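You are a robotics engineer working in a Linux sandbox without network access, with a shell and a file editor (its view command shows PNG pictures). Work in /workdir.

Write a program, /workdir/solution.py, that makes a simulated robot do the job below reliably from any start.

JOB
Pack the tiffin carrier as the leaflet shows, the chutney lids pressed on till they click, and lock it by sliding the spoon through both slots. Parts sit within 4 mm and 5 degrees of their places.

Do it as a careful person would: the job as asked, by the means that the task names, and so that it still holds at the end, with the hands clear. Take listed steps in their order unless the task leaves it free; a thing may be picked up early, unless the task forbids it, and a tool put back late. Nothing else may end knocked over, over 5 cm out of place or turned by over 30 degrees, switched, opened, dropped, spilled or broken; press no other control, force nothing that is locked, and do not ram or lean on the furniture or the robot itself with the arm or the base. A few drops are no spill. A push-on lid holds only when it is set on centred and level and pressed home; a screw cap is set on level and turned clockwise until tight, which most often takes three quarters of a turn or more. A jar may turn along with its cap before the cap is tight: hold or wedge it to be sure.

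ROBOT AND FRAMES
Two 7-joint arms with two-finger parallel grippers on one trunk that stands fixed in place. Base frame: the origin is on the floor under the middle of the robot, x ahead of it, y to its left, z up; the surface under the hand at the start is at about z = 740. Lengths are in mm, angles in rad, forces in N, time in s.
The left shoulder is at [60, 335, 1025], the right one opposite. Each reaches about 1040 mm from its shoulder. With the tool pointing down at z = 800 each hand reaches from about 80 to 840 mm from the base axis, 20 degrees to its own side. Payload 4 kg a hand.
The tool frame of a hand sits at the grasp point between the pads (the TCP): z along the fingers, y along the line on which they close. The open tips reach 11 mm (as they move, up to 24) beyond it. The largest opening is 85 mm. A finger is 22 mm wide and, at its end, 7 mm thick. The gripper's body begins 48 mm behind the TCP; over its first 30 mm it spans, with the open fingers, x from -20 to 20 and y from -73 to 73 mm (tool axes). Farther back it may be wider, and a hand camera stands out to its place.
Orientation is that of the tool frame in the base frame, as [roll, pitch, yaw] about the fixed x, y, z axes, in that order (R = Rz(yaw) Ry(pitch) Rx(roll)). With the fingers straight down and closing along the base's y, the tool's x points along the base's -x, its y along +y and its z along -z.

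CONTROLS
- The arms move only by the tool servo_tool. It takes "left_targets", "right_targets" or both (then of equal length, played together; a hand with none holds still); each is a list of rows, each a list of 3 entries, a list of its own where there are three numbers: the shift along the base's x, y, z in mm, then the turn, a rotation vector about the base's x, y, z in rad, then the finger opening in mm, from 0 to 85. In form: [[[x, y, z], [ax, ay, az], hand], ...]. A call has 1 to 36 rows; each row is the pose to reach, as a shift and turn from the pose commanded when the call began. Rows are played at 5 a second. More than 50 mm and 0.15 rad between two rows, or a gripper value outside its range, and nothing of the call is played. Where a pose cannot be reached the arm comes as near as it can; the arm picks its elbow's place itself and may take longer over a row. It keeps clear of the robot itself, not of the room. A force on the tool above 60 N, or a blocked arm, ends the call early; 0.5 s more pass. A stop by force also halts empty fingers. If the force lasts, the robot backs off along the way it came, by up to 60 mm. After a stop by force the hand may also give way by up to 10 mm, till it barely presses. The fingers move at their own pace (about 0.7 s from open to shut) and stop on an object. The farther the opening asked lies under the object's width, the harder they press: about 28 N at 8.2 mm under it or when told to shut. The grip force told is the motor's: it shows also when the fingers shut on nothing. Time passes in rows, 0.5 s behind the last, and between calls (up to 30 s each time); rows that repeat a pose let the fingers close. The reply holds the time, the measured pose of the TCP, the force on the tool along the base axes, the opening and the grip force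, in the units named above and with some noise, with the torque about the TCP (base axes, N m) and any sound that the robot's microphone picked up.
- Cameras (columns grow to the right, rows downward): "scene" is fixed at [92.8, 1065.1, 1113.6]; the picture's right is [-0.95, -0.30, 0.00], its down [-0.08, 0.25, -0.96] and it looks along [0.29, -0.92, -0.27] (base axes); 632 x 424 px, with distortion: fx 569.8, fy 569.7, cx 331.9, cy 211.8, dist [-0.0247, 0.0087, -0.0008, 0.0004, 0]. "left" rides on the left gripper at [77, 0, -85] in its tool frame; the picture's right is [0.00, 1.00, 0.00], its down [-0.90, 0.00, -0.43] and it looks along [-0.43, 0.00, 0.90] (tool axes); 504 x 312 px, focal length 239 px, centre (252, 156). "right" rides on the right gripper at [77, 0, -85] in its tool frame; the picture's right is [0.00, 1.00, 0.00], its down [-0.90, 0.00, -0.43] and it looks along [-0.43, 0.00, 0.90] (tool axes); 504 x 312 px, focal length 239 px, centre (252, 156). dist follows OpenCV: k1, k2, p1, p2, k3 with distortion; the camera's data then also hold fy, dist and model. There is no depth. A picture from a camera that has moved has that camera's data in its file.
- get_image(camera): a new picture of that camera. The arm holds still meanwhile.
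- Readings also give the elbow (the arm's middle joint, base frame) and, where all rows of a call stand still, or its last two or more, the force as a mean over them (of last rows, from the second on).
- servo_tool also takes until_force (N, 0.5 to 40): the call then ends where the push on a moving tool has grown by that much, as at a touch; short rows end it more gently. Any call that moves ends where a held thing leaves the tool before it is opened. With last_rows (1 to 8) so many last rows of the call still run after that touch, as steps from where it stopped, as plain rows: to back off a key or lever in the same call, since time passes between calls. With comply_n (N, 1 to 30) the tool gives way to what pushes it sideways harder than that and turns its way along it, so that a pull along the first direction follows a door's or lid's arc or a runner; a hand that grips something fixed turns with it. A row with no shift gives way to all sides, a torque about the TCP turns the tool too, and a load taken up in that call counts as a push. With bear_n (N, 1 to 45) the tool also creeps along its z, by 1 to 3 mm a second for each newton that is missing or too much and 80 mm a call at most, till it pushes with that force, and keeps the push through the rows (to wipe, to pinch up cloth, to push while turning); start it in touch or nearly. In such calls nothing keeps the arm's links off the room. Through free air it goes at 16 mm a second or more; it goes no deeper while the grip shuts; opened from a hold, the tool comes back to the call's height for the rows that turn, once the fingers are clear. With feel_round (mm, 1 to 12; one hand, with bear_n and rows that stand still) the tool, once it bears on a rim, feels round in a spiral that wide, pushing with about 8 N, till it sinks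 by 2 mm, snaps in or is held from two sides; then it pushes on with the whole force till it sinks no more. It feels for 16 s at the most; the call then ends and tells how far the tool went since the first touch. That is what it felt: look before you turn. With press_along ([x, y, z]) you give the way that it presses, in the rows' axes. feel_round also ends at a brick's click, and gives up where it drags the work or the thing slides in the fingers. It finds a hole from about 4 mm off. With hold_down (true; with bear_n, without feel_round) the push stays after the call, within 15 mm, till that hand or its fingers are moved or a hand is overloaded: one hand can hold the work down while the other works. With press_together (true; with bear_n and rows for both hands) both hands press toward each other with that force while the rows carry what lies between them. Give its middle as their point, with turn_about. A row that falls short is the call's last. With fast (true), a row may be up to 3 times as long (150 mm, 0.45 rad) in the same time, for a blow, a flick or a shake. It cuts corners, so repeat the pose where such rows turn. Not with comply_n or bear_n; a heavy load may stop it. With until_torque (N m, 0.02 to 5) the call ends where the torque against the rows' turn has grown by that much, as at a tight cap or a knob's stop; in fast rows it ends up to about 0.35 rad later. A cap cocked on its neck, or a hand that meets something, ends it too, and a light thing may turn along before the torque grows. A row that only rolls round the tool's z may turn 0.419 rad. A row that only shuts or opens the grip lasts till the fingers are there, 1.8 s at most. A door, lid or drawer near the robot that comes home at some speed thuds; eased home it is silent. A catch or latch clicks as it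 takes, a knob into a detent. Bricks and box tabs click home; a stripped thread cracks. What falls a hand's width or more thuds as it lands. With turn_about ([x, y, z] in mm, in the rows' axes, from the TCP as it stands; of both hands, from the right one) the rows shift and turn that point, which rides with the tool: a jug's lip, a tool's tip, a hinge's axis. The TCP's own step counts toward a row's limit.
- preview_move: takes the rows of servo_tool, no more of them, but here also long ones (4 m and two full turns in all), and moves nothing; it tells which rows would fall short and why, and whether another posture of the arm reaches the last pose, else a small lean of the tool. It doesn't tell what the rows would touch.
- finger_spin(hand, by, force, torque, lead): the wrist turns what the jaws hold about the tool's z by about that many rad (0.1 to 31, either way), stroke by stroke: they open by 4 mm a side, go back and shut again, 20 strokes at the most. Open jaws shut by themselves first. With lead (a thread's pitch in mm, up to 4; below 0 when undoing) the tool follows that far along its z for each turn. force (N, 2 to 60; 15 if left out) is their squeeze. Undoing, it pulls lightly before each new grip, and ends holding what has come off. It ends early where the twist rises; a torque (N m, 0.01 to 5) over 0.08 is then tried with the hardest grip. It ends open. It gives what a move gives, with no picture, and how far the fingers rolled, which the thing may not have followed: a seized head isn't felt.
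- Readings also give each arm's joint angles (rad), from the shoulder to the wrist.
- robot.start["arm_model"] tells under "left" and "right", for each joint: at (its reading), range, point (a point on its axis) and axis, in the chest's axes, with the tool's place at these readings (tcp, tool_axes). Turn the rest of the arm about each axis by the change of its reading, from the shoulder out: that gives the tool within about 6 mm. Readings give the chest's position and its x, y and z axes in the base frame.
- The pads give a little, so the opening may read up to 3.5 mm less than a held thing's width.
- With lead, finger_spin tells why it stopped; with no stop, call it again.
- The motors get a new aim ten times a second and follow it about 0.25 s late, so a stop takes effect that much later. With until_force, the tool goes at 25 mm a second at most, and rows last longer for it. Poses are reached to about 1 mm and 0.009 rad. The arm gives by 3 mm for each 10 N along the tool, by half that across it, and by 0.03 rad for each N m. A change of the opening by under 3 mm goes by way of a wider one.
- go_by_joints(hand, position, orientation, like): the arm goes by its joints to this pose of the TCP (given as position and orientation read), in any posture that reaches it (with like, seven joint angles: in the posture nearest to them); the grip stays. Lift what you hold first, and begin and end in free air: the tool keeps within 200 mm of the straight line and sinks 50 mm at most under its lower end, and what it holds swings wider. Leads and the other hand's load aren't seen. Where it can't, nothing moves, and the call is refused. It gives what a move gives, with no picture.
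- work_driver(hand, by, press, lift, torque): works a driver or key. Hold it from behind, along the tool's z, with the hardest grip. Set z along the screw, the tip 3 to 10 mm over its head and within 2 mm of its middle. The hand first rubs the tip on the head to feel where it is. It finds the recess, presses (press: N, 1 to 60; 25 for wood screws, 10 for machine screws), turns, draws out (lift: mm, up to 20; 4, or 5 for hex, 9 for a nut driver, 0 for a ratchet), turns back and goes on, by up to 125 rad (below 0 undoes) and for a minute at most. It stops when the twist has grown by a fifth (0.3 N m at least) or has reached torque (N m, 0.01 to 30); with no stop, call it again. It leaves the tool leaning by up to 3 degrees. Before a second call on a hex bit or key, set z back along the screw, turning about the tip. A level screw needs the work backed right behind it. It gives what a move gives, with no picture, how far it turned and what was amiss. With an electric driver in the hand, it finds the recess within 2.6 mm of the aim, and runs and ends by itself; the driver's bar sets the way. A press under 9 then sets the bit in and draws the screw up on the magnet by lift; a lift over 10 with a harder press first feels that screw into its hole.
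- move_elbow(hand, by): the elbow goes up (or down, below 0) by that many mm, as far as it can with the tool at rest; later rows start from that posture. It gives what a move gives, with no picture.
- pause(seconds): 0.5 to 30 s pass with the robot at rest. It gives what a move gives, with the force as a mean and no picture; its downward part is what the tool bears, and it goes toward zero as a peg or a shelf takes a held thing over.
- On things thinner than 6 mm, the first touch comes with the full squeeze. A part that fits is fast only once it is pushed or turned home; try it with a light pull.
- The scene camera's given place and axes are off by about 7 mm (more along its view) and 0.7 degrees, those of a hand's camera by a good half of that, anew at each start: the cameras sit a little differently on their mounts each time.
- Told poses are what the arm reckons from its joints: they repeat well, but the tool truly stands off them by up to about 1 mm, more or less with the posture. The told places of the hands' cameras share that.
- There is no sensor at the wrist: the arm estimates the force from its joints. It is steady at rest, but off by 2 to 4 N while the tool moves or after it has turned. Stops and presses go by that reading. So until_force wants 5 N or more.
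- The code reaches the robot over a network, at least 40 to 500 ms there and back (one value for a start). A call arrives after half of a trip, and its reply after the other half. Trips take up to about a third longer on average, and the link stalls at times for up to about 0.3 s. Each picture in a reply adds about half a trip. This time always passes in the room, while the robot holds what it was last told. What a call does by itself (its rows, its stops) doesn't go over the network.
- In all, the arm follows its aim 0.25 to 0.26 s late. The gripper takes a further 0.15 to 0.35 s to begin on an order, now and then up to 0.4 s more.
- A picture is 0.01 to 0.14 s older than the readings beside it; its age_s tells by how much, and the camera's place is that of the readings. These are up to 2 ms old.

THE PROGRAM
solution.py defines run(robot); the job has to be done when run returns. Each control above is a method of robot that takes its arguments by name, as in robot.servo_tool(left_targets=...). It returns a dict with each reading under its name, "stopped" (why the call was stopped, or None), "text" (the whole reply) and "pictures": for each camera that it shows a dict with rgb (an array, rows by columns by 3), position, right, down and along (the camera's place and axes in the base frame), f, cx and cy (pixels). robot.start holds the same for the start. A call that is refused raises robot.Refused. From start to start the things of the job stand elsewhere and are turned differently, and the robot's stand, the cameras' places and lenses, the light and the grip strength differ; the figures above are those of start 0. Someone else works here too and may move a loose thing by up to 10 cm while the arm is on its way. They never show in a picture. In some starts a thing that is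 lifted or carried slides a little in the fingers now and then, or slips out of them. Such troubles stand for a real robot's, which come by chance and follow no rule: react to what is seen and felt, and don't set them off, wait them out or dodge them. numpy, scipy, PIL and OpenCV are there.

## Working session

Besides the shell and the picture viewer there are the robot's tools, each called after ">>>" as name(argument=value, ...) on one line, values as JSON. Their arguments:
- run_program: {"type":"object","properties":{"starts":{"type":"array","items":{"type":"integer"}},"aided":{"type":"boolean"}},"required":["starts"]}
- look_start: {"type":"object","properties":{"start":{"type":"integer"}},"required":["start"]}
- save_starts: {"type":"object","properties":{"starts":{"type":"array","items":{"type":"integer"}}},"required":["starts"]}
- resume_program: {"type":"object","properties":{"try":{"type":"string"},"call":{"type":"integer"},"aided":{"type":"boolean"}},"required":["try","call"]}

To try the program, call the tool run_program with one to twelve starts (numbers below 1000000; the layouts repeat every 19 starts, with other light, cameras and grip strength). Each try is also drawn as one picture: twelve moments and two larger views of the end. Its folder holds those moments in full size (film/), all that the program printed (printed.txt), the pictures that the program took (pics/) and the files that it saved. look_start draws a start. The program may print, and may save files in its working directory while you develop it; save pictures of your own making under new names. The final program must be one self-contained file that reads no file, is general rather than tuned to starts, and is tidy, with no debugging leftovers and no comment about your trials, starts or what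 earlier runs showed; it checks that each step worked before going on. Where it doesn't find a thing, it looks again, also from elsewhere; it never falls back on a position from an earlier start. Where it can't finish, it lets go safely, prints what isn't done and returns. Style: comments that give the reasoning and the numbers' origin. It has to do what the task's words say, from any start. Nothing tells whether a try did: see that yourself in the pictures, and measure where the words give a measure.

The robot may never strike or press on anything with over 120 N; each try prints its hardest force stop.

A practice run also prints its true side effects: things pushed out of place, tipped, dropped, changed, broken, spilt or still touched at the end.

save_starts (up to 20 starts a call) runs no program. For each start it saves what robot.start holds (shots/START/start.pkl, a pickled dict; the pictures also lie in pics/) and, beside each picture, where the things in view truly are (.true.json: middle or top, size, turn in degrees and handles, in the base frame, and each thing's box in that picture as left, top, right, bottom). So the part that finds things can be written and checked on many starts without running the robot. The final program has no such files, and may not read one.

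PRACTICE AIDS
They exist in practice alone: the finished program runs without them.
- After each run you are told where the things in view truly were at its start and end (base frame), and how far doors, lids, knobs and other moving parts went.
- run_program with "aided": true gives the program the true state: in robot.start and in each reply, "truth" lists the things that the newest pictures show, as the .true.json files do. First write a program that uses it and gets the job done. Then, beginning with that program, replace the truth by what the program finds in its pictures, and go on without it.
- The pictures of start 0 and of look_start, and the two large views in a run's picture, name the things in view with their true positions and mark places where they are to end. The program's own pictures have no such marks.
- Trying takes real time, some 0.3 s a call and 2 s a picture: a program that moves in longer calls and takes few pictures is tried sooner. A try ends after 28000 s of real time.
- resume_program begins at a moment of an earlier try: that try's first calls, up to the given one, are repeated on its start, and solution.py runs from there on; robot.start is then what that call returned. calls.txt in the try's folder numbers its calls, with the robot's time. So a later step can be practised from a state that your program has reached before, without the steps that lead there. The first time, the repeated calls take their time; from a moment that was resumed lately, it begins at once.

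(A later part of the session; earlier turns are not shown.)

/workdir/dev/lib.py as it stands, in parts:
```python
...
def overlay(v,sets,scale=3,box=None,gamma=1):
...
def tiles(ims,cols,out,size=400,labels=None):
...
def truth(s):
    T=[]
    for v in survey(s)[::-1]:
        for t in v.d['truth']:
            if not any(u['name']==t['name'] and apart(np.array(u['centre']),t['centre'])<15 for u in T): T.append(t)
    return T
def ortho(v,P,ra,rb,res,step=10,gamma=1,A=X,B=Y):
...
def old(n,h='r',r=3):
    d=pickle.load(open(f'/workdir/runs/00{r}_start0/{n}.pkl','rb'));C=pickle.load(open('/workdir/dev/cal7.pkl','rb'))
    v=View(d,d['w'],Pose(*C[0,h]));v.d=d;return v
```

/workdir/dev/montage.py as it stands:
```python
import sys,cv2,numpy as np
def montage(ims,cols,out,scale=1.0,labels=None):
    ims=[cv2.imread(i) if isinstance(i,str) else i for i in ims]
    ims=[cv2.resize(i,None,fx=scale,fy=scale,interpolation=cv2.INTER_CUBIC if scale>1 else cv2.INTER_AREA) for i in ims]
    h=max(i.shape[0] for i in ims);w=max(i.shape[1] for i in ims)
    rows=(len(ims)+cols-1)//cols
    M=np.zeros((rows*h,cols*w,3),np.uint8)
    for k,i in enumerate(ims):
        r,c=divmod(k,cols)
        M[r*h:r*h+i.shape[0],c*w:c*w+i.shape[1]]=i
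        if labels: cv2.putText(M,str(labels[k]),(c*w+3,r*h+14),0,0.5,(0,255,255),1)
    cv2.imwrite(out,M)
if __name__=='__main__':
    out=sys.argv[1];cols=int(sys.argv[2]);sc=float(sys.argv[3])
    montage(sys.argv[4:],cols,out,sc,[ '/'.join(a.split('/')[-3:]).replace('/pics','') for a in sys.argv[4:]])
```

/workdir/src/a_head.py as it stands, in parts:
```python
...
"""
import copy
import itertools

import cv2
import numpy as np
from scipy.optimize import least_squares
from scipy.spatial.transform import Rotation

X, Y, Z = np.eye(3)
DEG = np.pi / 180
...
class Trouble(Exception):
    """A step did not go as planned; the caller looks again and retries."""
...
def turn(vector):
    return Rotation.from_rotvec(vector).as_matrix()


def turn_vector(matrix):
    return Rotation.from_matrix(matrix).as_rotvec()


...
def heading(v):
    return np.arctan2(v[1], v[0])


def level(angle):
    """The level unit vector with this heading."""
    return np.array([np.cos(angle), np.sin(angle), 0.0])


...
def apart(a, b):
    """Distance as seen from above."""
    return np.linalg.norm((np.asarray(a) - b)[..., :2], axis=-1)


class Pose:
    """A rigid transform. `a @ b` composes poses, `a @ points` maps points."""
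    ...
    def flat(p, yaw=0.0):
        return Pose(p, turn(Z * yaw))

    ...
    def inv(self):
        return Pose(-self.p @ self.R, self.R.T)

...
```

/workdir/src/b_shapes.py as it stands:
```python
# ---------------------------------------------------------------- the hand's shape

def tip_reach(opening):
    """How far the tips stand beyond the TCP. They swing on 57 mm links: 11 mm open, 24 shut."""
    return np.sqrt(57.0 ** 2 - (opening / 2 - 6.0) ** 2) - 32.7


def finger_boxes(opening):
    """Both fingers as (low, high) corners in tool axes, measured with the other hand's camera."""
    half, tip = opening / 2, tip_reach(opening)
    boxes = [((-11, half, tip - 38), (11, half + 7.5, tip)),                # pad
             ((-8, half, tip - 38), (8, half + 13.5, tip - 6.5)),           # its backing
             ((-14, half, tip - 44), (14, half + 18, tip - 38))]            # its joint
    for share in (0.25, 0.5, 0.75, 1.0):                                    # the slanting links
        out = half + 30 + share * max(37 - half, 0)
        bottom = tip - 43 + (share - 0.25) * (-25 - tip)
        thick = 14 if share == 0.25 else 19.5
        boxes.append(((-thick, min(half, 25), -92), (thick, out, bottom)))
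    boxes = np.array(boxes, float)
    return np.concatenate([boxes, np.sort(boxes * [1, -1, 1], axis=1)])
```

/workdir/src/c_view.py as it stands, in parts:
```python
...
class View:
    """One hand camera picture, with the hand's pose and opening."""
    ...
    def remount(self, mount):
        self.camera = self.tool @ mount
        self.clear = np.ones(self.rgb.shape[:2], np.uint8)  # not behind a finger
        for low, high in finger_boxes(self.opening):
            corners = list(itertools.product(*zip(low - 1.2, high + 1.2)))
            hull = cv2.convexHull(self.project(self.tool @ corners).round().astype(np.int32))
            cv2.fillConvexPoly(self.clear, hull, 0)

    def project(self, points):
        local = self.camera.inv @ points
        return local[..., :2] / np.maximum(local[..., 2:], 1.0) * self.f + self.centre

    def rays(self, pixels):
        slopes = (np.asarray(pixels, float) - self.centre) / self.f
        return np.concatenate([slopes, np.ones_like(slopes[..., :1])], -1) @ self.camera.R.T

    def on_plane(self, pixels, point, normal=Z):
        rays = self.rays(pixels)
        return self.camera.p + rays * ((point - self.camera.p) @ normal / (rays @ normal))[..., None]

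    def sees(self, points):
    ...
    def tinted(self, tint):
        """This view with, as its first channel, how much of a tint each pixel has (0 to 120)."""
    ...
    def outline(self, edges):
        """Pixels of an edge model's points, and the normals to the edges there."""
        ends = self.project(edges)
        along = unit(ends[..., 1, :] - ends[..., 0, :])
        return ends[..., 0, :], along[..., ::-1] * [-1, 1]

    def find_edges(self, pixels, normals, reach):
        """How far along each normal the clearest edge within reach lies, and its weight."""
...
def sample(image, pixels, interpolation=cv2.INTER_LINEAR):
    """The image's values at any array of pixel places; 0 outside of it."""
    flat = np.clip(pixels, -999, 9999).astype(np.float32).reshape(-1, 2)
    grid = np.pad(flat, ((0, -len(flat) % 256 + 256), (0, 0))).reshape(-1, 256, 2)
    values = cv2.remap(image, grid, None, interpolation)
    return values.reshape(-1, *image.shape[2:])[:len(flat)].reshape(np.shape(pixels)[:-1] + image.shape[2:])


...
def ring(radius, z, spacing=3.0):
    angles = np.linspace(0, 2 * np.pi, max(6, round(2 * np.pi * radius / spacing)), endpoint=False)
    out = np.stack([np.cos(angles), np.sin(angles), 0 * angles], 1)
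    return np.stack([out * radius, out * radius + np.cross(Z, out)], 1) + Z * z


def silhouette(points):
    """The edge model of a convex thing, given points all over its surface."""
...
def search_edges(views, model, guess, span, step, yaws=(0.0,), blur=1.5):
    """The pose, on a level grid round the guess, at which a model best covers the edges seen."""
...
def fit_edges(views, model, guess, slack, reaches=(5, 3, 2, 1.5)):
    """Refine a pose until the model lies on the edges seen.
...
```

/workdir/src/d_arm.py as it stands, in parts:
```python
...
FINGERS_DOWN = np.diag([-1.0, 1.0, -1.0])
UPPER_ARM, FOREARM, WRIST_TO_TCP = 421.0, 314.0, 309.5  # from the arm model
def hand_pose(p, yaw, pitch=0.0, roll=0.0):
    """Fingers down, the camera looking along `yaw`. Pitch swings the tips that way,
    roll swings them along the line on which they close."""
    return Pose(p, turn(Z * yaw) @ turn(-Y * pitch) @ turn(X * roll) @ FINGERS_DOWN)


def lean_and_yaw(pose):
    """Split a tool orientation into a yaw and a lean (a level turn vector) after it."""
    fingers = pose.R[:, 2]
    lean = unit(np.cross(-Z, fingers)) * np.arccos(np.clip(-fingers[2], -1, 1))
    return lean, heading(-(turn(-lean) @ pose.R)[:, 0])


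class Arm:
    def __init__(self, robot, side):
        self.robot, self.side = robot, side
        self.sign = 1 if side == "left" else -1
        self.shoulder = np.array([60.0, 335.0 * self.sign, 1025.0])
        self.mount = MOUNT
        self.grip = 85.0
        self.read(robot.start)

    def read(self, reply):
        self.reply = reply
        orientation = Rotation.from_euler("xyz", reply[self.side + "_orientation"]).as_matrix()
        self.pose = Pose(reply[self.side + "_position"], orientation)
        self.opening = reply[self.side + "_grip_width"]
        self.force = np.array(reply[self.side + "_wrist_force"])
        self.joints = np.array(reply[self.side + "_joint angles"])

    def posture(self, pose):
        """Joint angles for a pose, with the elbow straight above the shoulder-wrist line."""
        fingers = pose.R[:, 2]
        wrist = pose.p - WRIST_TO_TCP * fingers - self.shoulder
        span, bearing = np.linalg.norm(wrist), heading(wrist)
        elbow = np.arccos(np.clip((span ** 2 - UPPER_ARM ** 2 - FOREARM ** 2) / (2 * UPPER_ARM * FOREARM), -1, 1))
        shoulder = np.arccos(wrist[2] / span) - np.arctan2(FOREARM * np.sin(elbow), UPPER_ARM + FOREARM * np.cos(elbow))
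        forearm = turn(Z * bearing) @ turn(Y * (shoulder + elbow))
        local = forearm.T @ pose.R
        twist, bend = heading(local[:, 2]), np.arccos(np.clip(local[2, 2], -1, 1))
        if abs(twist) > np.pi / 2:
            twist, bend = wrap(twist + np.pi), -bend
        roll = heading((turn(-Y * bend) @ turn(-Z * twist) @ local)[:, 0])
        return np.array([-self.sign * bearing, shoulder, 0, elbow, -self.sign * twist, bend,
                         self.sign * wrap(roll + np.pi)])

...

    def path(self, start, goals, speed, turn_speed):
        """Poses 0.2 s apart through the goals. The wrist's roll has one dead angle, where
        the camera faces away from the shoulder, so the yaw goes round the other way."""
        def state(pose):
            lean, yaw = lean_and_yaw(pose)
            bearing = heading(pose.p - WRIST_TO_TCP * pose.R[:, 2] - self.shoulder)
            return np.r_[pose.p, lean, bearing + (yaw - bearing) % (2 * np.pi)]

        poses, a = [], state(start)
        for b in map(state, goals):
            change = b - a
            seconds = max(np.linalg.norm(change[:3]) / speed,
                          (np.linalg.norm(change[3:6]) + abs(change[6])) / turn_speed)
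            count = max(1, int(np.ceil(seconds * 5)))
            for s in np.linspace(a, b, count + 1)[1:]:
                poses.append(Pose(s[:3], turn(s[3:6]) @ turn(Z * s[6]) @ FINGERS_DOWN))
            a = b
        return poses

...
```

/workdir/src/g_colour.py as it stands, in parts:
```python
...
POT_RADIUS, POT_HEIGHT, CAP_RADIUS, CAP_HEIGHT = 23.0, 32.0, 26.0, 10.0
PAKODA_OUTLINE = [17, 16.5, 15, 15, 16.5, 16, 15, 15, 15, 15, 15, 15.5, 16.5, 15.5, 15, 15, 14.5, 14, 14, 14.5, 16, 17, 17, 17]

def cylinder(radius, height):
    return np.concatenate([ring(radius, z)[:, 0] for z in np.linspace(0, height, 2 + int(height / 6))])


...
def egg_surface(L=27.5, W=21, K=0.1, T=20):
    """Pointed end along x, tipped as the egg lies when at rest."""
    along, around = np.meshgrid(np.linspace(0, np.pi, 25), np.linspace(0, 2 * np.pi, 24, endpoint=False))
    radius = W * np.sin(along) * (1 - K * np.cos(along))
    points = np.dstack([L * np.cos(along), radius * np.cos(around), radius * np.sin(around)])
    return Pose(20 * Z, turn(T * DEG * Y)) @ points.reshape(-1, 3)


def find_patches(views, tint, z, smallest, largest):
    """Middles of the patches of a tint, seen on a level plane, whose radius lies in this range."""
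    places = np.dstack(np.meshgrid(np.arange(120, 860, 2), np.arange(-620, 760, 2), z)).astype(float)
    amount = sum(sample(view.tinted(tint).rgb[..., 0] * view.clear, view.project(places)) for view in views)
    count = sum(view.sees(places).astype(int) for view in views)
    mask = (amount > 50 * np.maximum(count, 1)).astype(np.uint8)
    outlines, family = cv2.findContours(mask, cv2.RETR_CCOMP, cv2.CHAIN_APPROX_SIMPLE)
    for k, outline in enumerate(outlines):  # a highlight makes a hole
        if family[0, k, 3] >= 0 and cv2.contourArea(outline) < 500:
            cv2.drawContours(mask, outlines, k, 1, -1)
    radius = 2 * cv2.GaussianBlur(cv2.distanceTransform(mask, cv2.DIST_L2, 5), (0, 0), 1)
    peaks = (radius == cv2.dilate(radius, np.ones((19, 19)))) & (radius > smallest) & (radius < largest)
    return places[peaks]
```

View /workdir/tmp/a.png

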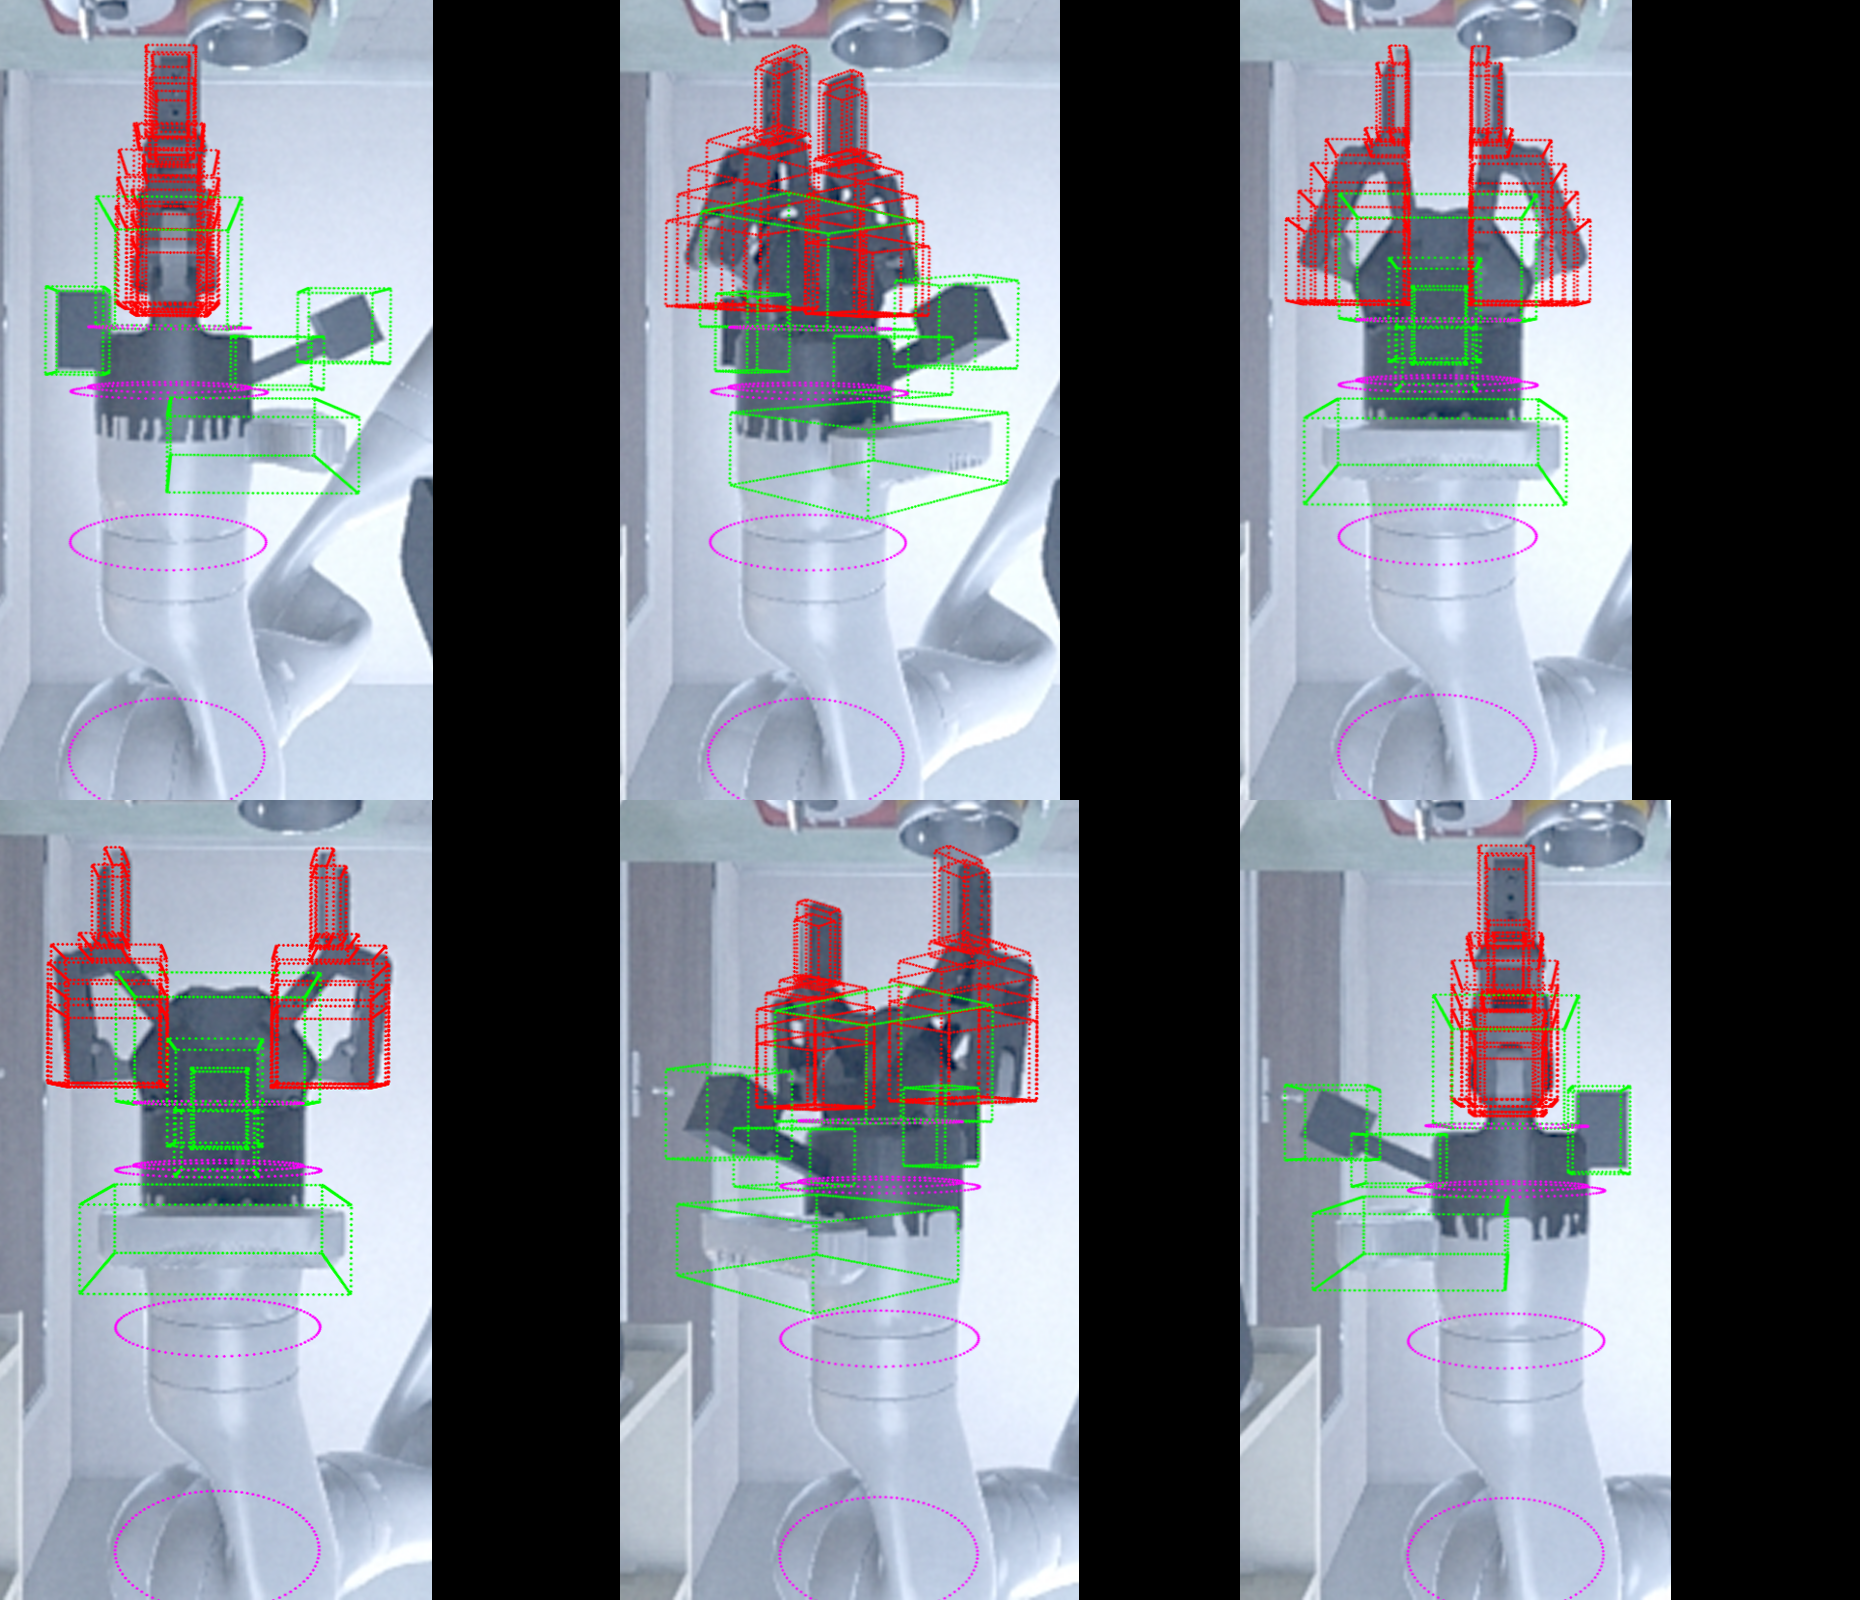

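```bash
cd /workdir && cat > dev/t10.py <<'EOF'
exec(open('/workdir/dev/lib.py').read())
v=old('pak_top').tinted(TINTS['pakoda'])
t=[t for t in truth(0) if t['centre'][0]==313][0]
P=Pose.flat(t['centre'],t['yaw']*DEG)@Pose([0.5,1.2,0])
r=np.arange(10,22,.05);o=[]
for k in range(24):
    a=sample(v.rgb[...,0],v.project(P@(level(k*15*DEG)*r[:,None])));o.append(round(float(r[np.argmax(a<50)]),1))
print(o)
v=old('egg_top').tinted(TINTS['egg']);t=[t for t in truth(0) if t['centre'][0]==526][0]
vs=[v,old('egg_a').tinted(TINTS['egg'])]
for T in (-20,0,20):
  for L,W,K in ((27.5,20,.1),(27.5,21,.1),(27.5,21,.15),(28,21,.12),(28.5,21,.12),(28,21.5,.12)):
    m=silhouette(egg_surface(L,W,K,T));q,f=fit_edges(vs,m,Pose.flat([526,-372,740],33*DEG),[5,5,3,.001,.001,.2])
    g=np.concatenate([u.find_edges(*u.outline(q@m(q.inv@u.camera.p)),2)[0] for u in vs])
    print(T,L,W,K,q.p,round(q.yaw/DEG,1),round(f,2),np.sqrt((g**2).mean()).round(2))
for nm,c,tint,names in (('cap',[440,-166,744],'red',('plid_top','plid_a','pots_top','pots_a')),('pot',[437,-107,744],'red',('plid_top','plid_a','pots_top','pots_a'))):
  vs=[old(n).tinted(TINTS[tint]) for n in names]
  for r,h in (((26,9),(26,10),(26,11),(25.5,10),(26.5,10)) if nm=='cap' else ((23,32),(23.5,32),(22.5,32))):
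    m=silhouette(cylinder(r,h));q,_=search_edges(vs,m,Pose(c),16,2);q,f=fit_edges(vs,m,q,[5,5,3,.001,.001,.001])
    g=np.concatenate([u.find_edges(*u.outline(q@m(q.inv@u.camera.p)),2)[0] for u in vs])
    print(nm,r,h,q.p,round(f,2),np.sqrt((g**2).mean()).round(2))
tiles([overlay(old(n),[q@m(q.inv@old(n).camera.p)],6,'auto') for n in names],4,'tmp/a.png',450)
EOF
python dev/t10.py
```

```text
[16.0, 15.8, 14.5, 14.8, 15.7, 14.7, 14.1, 14.1, 14.3, 14.8, 15.8, 15.6, 15.9, 15.7, 14.9, 14.5, 14.4, 13.8, 13.9, 14.9, 16.5, 17.2, 16.8, 16.9]
-20 27.5 20 0.1 [ 523.24 -374.57  742.55] 35.7 0.51 1.25
-20 27.5 21 0.1 [ 523.5  -374.77  740.82] 35.5 0.7 0.85
-20 27.5 21 0.15 [ 523.85 -374.49  740.73] 35.7 0.69 0.89
-20 28 21 0.12 [ 523.77 -374.6   740.13] 35.9 0.63 1.02
-20 28.5 21 0.12 [ 524.07 -374.41  739.73] 35.8 0.58 1.15
-20 28 21.5 0.12 [ 523.93 -374.61  739.38] 34.6 0.61 1.03
0 27.5 20 0.1 [ 524.15 -373.94  742.05] 34.3 0.43 1.33
0 27.5 21 0.1 [ 524.25 -374.28  740.29] 34.5 0.66 0.95
0 27.5 21 0.15 [ 524.61 -374.    740.47] 34.6 0.69 0.98
0 28 21 0.12 [ 524.89 -373.94  740.47] 33.9 0.67 0.93
0 28.5 21 0.12 [ 525.17 -373.79  740.09] 33.8 0.67 1.0
0 28 21.5 0.12 [ 524.88 -374.06  739.3 ] 33.0 0.72 0.85
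20 27.5 20 0.1 [ 524.2  -373.27  741.5 ] 32.7 0.66 1.09
20 27.5 21 0.1 [ 524.55 -373.85  740.77] 34.3 0.76 0.82
20 27.5 21 0.15 [ 524.9  -373.68  740.89] 34.7 0.67 0.92
20 28 21 0.12 [ 524.87 -373.66  740.6 ] 35.5 0.74 0.9
20 28.5 21 0.12 [ 525.28 -373.29  740.23] 35.8 0.73 0.98
20 28 21.5 0.12 [ 524.76 -373.9   739.49] 34.8 0.74 0.8
cap 26 9 [ 440.59 -180.16  745.84] 0.92 0.58
cap 26 10 [ 440.72 -180.18  745.2 ] 0.98 0.43
cap 26 11 [ 440.86 -180.21  744.62] 0.97 0.55
cap 25.5 10 [ 440.29 -180.04  745.47] 0.82 0.8
cap 26.5 10 [ 440.99 -180.44  744.89] 0.81 0.71
pot 23 32 [ 435.8  -107.4   743.35] 0.82 0.75
pot 23.5 32 [ 436.46 -107.21  742.78] 0.62 1.09
pot 22.5 32 [ 435.83 -107.42  743.77] 0.88 0.71
```

View /workdir/tmp/a.png

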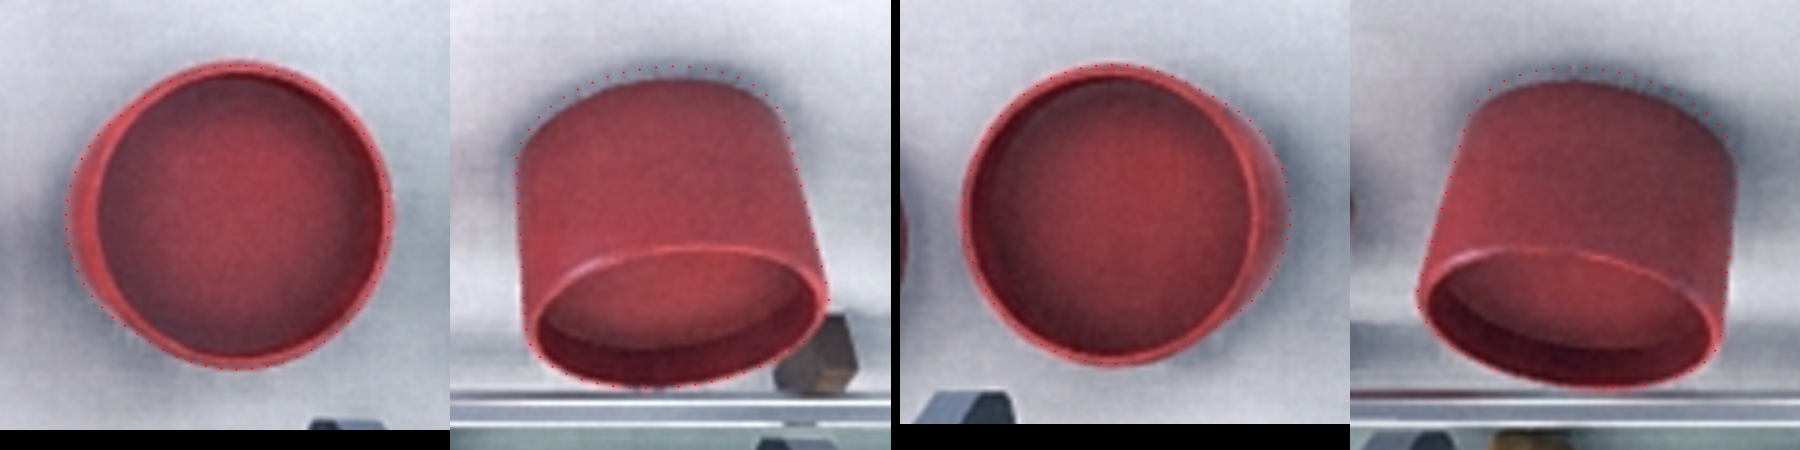

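```bash
cd /workdir && python - <<'EOF'
s=open('src/b_shapes.py').read().rstrip()+'''


BODY_BOXES = np.array([((-21, -42, -100), (21, 42, -47)),       # palm
                       ((-30, -40, -100), (30, 40, -78)),
                       ((-57, -14, -122), (-30, 14, -82)),      # plug
                       ((63, -15, -116), (100, 15, -82)),       # camera
                       ((30, -15, -128), (70, 15, -104)),       # its bracket
                       ((0, -47, -175), (78, 47, -137)),        # the wrist's sensor housing
                       ((-55, -55, -370), (55, 55, -245))], float)  # wrist joint
WRIST_RADIUS = 39.0  # from 100 mm behind the TCP


def hand_points(opening):
    """Corners and midpoints of all the hand's boxes."""
    boxes = np.concatenate([finger_boxes(opening), BODY_BOXES])
    shares = np.array(list(itertools.product((0, 0.5, 1), repeat=3)))
    return (boxes[:, :1] + shares * (boxes[:, 1:] - boxes[:, :1])).reshape(-1, 3)


def clearance(pose, opening, points, enough=12.0):
    """The least distance between the hand and any of the points."""
    local = pose.inv @ points
    local = local[(abs(local - [20, 0, -170]) < np.add([80, 73, 195], enough)).all(1)]
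    boxes = np.concatenate([finger_boxes(opening), BODY_BOXES])[:, :, None]
    gaps = np.linalg.norm(np.maximum(np.maximum(boxes[:, 0] - local, local - boxes[:, 1]), 0), axis=2)
    wrist = np.maximum(apart(local, 0) - WRIST_RADIUS, local[:, 2] + 100)
    return min(gaps.min(initial=enough), wrist.min(initial=enough))


'''
s=s.replace("def finger_boxes(opening):","@functools.lru_cache(64)\ndef finger_boxes(opening):")
open('src/b_shapes.py','w').write(s)
s=open('src/a_head.py').read()
s=s.replace("import copy\n","import copy\nimport functools\n").replace("import itertools\n","import itertools\nfrom collections import namedtuple\n").replace("import Rotation\n","import Rotation, Slerp\n")
open('src/a_head.py','w').write(s)

s=open('src/c_view.py').read()
a=s.index("        self.clear = np.ones");b=s.index("    def project(")
s=s[:a]+'''        self.clear = np.ones(self.rgb.shape[:2], np.uint8)
        for low, high in finger_boxes(self.opening):
            self.hide(self.tool @ list(itertools.product(*zip(low, high))))

    def hide(self, points):
        """Leave out the pixels that a convex thing covers."""
        hull = cv2.convexHull(np.clip(self.project(points), -9999, 9999).round().astype(np.int32))
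        cv2.fillConvexPoly(self.clear, hull, 0)
        cv2.polylines(self.clear, [hull], True, 0, 3)

    def past(self, points):
        """This view without the pixels that a held thing covers."""
        twin = copy.copy(self)
        twin.clear, twin.edge_maps, twin.tints = self.clear.copy(), {}, {}
        twin.hide(points)
        return twin

'''+s[b:]
open('src/c_view.py','w').write(s)

s=open('src/d_arm.py').read()
a=s.index("    def path(self")
s=s[:a]+'''    def winding(self, pose):
        """The yaw, counted so that it never passes the wrist's dead angle, where the camera
        looks away from the shoulder."""
        bearing = heading(self.wrist(pose))
        return bearing + (lean_and_yaw(pose)[1] - bearing) % (2 * np.pi)

    def between(self, start, goal, level_load=False):
        """Closely spaced poses on a straight way. With a level load the lean turns with the hand."""
        first, last = lean_and_yaw(start)[0], lean_and_yaw(goal)[0]
        yaw, swing = self.winding(start), self.winding(goal) - self.winding(start)
        count = 2 + int(max(np.linalg.norm(goal.p - start.p) / 15, (np.linalg.norm(last - first) + abs(swing)) / 0.1))
        poses = []
        for s in np.linspace(0, 1, count):
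            lean = (turn(Z * level_load * swing * s) @ first * (1 - s)
                    + turn(Z * level_load * swing * (s - 1)) @ last * s)
            poses.append(Pose(start.p + s * (goal.p - start.p), turn(lean) @ turn(Z * (yaw + s * swing)) @ FINGERS_DOWN))
        return poses

    def servo(self, poses, **options):
        """Play poses as rows. Returns why the call was stopped, or None."""
        rows = [[(pose.p - self.pose.p).tolist(), turn_vector(pose.R @ self.pose.R.T).tolist(), float(self.grip)]
                for pose in poses]
        self.read(self.robot.servo_tool(**{self.side + "_targets": rows}, **options))
        return self.reply["stopped"]

    def follow(self, path, speed):
        """Go through free air; anything that keeps the hand from its goal is Trouble."""
        poses = pace(path, speed)
        for first in range(0, len(poses), 36):
            part = poses[first:first + 36]
            stopped = self.servo(part)
            miss = part[-1].inv @ self.pose
            if stopped or np.linalg.norm(miss.p) > 5 or np.linalg.norm(turn_vector(miss.R)) > 0.04:
                raise Trouble(f"the {self.side} hand did not get there: {stopped or 'it fell short'}")

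    def move(self, goal, speed=100.0):
        self.follow(self.between(self.pose, goal), speed)

    def feel_to(self, goal, force=7.0, speed=24.0):
        """Go gently till the hand gets there or meets something. Returns the way that is left."""
        poses = pace([self.pose, goal], speed)
        for first in range(0, len(poses), 36):
            if self.servo(poses[first:first + 36], until_force=force):
                break
        return np.linalg.norm(goal.p - self.pose.p)

    def set_grip(self, opening):
        self.grip = np.clip(opening, 0, 85)
        self.servo([self.pose])

    def unwind(self, pose):
        """Go by the joints to the plain elbow-up posture that `posture` assumes."""
        self.read(self.robot.go_by_joints(
            hand=self.side, position=pose.p.tolist(), like=self.posture(pose).tolist(),
            orientation=Rotation.from_matrix(pose.R).as_euler("xyz").tolist()))

    def settle(self):
        self.read(self.robot.pause(seconds=0.5))

    def look(self):
        """A picture at rest: the hand still drifts by about 1 mm as a move ends.

        The camera's told place is steadier than the TCP reading and differs from it by
        about 1 mm, so the readings are brought to agree with it.
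        """
        self.settle()
        view = View(self.robot.get_image(camera=self.side)["pictures"][self.side], self.opening, self.mount)
        self.bias += 0.3 * np.r_[view.tool.p - self.pose.p, turn_vector(view.tool.R @ self.pose.R.T)]
        self.read(self.reply)
        return view


'''
s=s.replace('''class Arm:
''','''def pace(path, speed, turn_speed=0.65):
    """A path as rows 0.2 s apart, easing in and out. A row may span 50 mm and 0.15 rad."""
    places, turns = np.array([pose.p for pose in path]), Rotation.from_matrix([pose.R for pose in path])
    steps = np.maximum(np.linalg.norm(np.diff(places, axis=0), axis=1) / speed,
                       (turns[1:] * turns[:-1].inv()).magnitude() / turn_speed)
    times = np.r_[0, (steps + 1e-6).cumsum()]
    shares = []
    while sum(shares) < times[-1] * 5:  # each call of 36 rows begins and ends at rest
        count = int(np.clip(np.ceil(times[-1] * 5 - sum(shares)) + 2, 3, 36))
        shares += [min(1, (min(row, count - 1 - row) + 0.5) / 2) for row in range(count)]
    at = np.minimum(np.cumsum(shares) / sum(shares), 1) * times[-1]
    return [Pose([np.interp(t, times, column) for column in places.T], R)
            for t, R in zip(at, Slerp(times, turns)(at).as_matrix())]


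class Arm:
''')
s=s.replace('''        self.grip = 85.0
        self.read''','''        self.home = hand_pose([380, 520 * self.sign, 1130], np.pi + 0.5 * self.sign)
        self.grip = 85.0
        self.bias = np.zeros(6)
        self.load = self.held = None  # the part in the fingers, and its pose in tool axes
        self.read''')
s=s.replace('''Pose(reply[self.side + "_position"], orientation)''','''Pose(reply[self.side + "_position"] + self.bias[:3], turn(self.bias[3:]) @ orientation)''')
s=s.replace('''    def posture(self, pose):''','''    def wrist(self, pose):
        return pose.p - WRIST_TO_TCP * pose.R[:, 2] - self.shoulder

    def posture(self, pose):''')
s=s.replace('''        fingers = pose.R[:, 2]
        wrist = pose.p - WRIST_TO_TCP * fingers - self.shoulder
''','''        wrist = self.wrist(pose)
''')
open('src/d_arm.py','w').write(s)

s=open('src/g_colour.py').read()
a=s.index("PAKODA_OUTLINE =");b=s.index("def find_patches")
s=s[:a]+'''PAKODA_OUTLINE = [16.0, 15.8, 14.5, 14.8, 15.7, 14.7, 14.1, 14.1, 14.3, 14.8, 15.8, 15.6,
                  15.9, 15.7, 14.9, 14.5, 14.4, 13.8, 13.9, 14.9, 16.5, 17.2, 16.8, 16.9]


def lathe(*profile):
    """Points on a round thing, given (radius, z) pairs."""
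    return np.concatenate([ring(radius, z)[:, 0] for radius, z in profile])


def pakoda_surface():
    """All pakodas have the same lumpy outline: its radius every 15 degrees. They are 24 high."""
    outline = np.array([level(k * 15 * DEG) * radius for k, radius in enumerate(PAKODA_OUTLINE)])
    return np.concatenate([outline * np.cos(a) + 12 * (1 + np.sin(a)) * Z for a in np.linspace(-1.4, 1.4, 9)])


def egg_surface():
    """Pointed end along x, dipping by 20 degrees as the egg lies when at rest."""
    along, around = np.meshgrid(np.linspace(0, np.pi, 25), np.linspace(0, 2 * np.pi, 24, endpoint=False))
    radius = 21 * np.sin(along) * (1 - 0.08 * np.cos(along))
    points = np.dstack([27.4 * np.cos(along), radius * np.cos(around), radius * np.sin(around)])
    return Pose(20.5 * Z, turn(20 * DEG * Y)) @ points.reshape(-1, 3)


'''+s[b:]
open('src/g_colour.py','w').write(s)
EOF
cat > dev/t11.py <<'EOF'
exec(open('/workdir/dev/lib.py').read())
ims=[ortho(old('spoon_top'),Pose.flat([501,-144,758.5],-90*DEG),(-125,125),(-25,25),.15,10)]
cv2.imwrite('tmp/b.png',ims[0])
tiles([old(n).rgb[...,::-1].astype(np.uint8) for n in ('bowl_a','bowl_top','tip_a','tip_top')],2,'tmp/a.png',(834,516))
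a=cv2.imread('tmp/a.png');cv2.imwrite('tmp/a.png',np.vstack([a[:,:1667],ims[0]]))
EOF
python dev/t11.py
```

```text
(no output)
```

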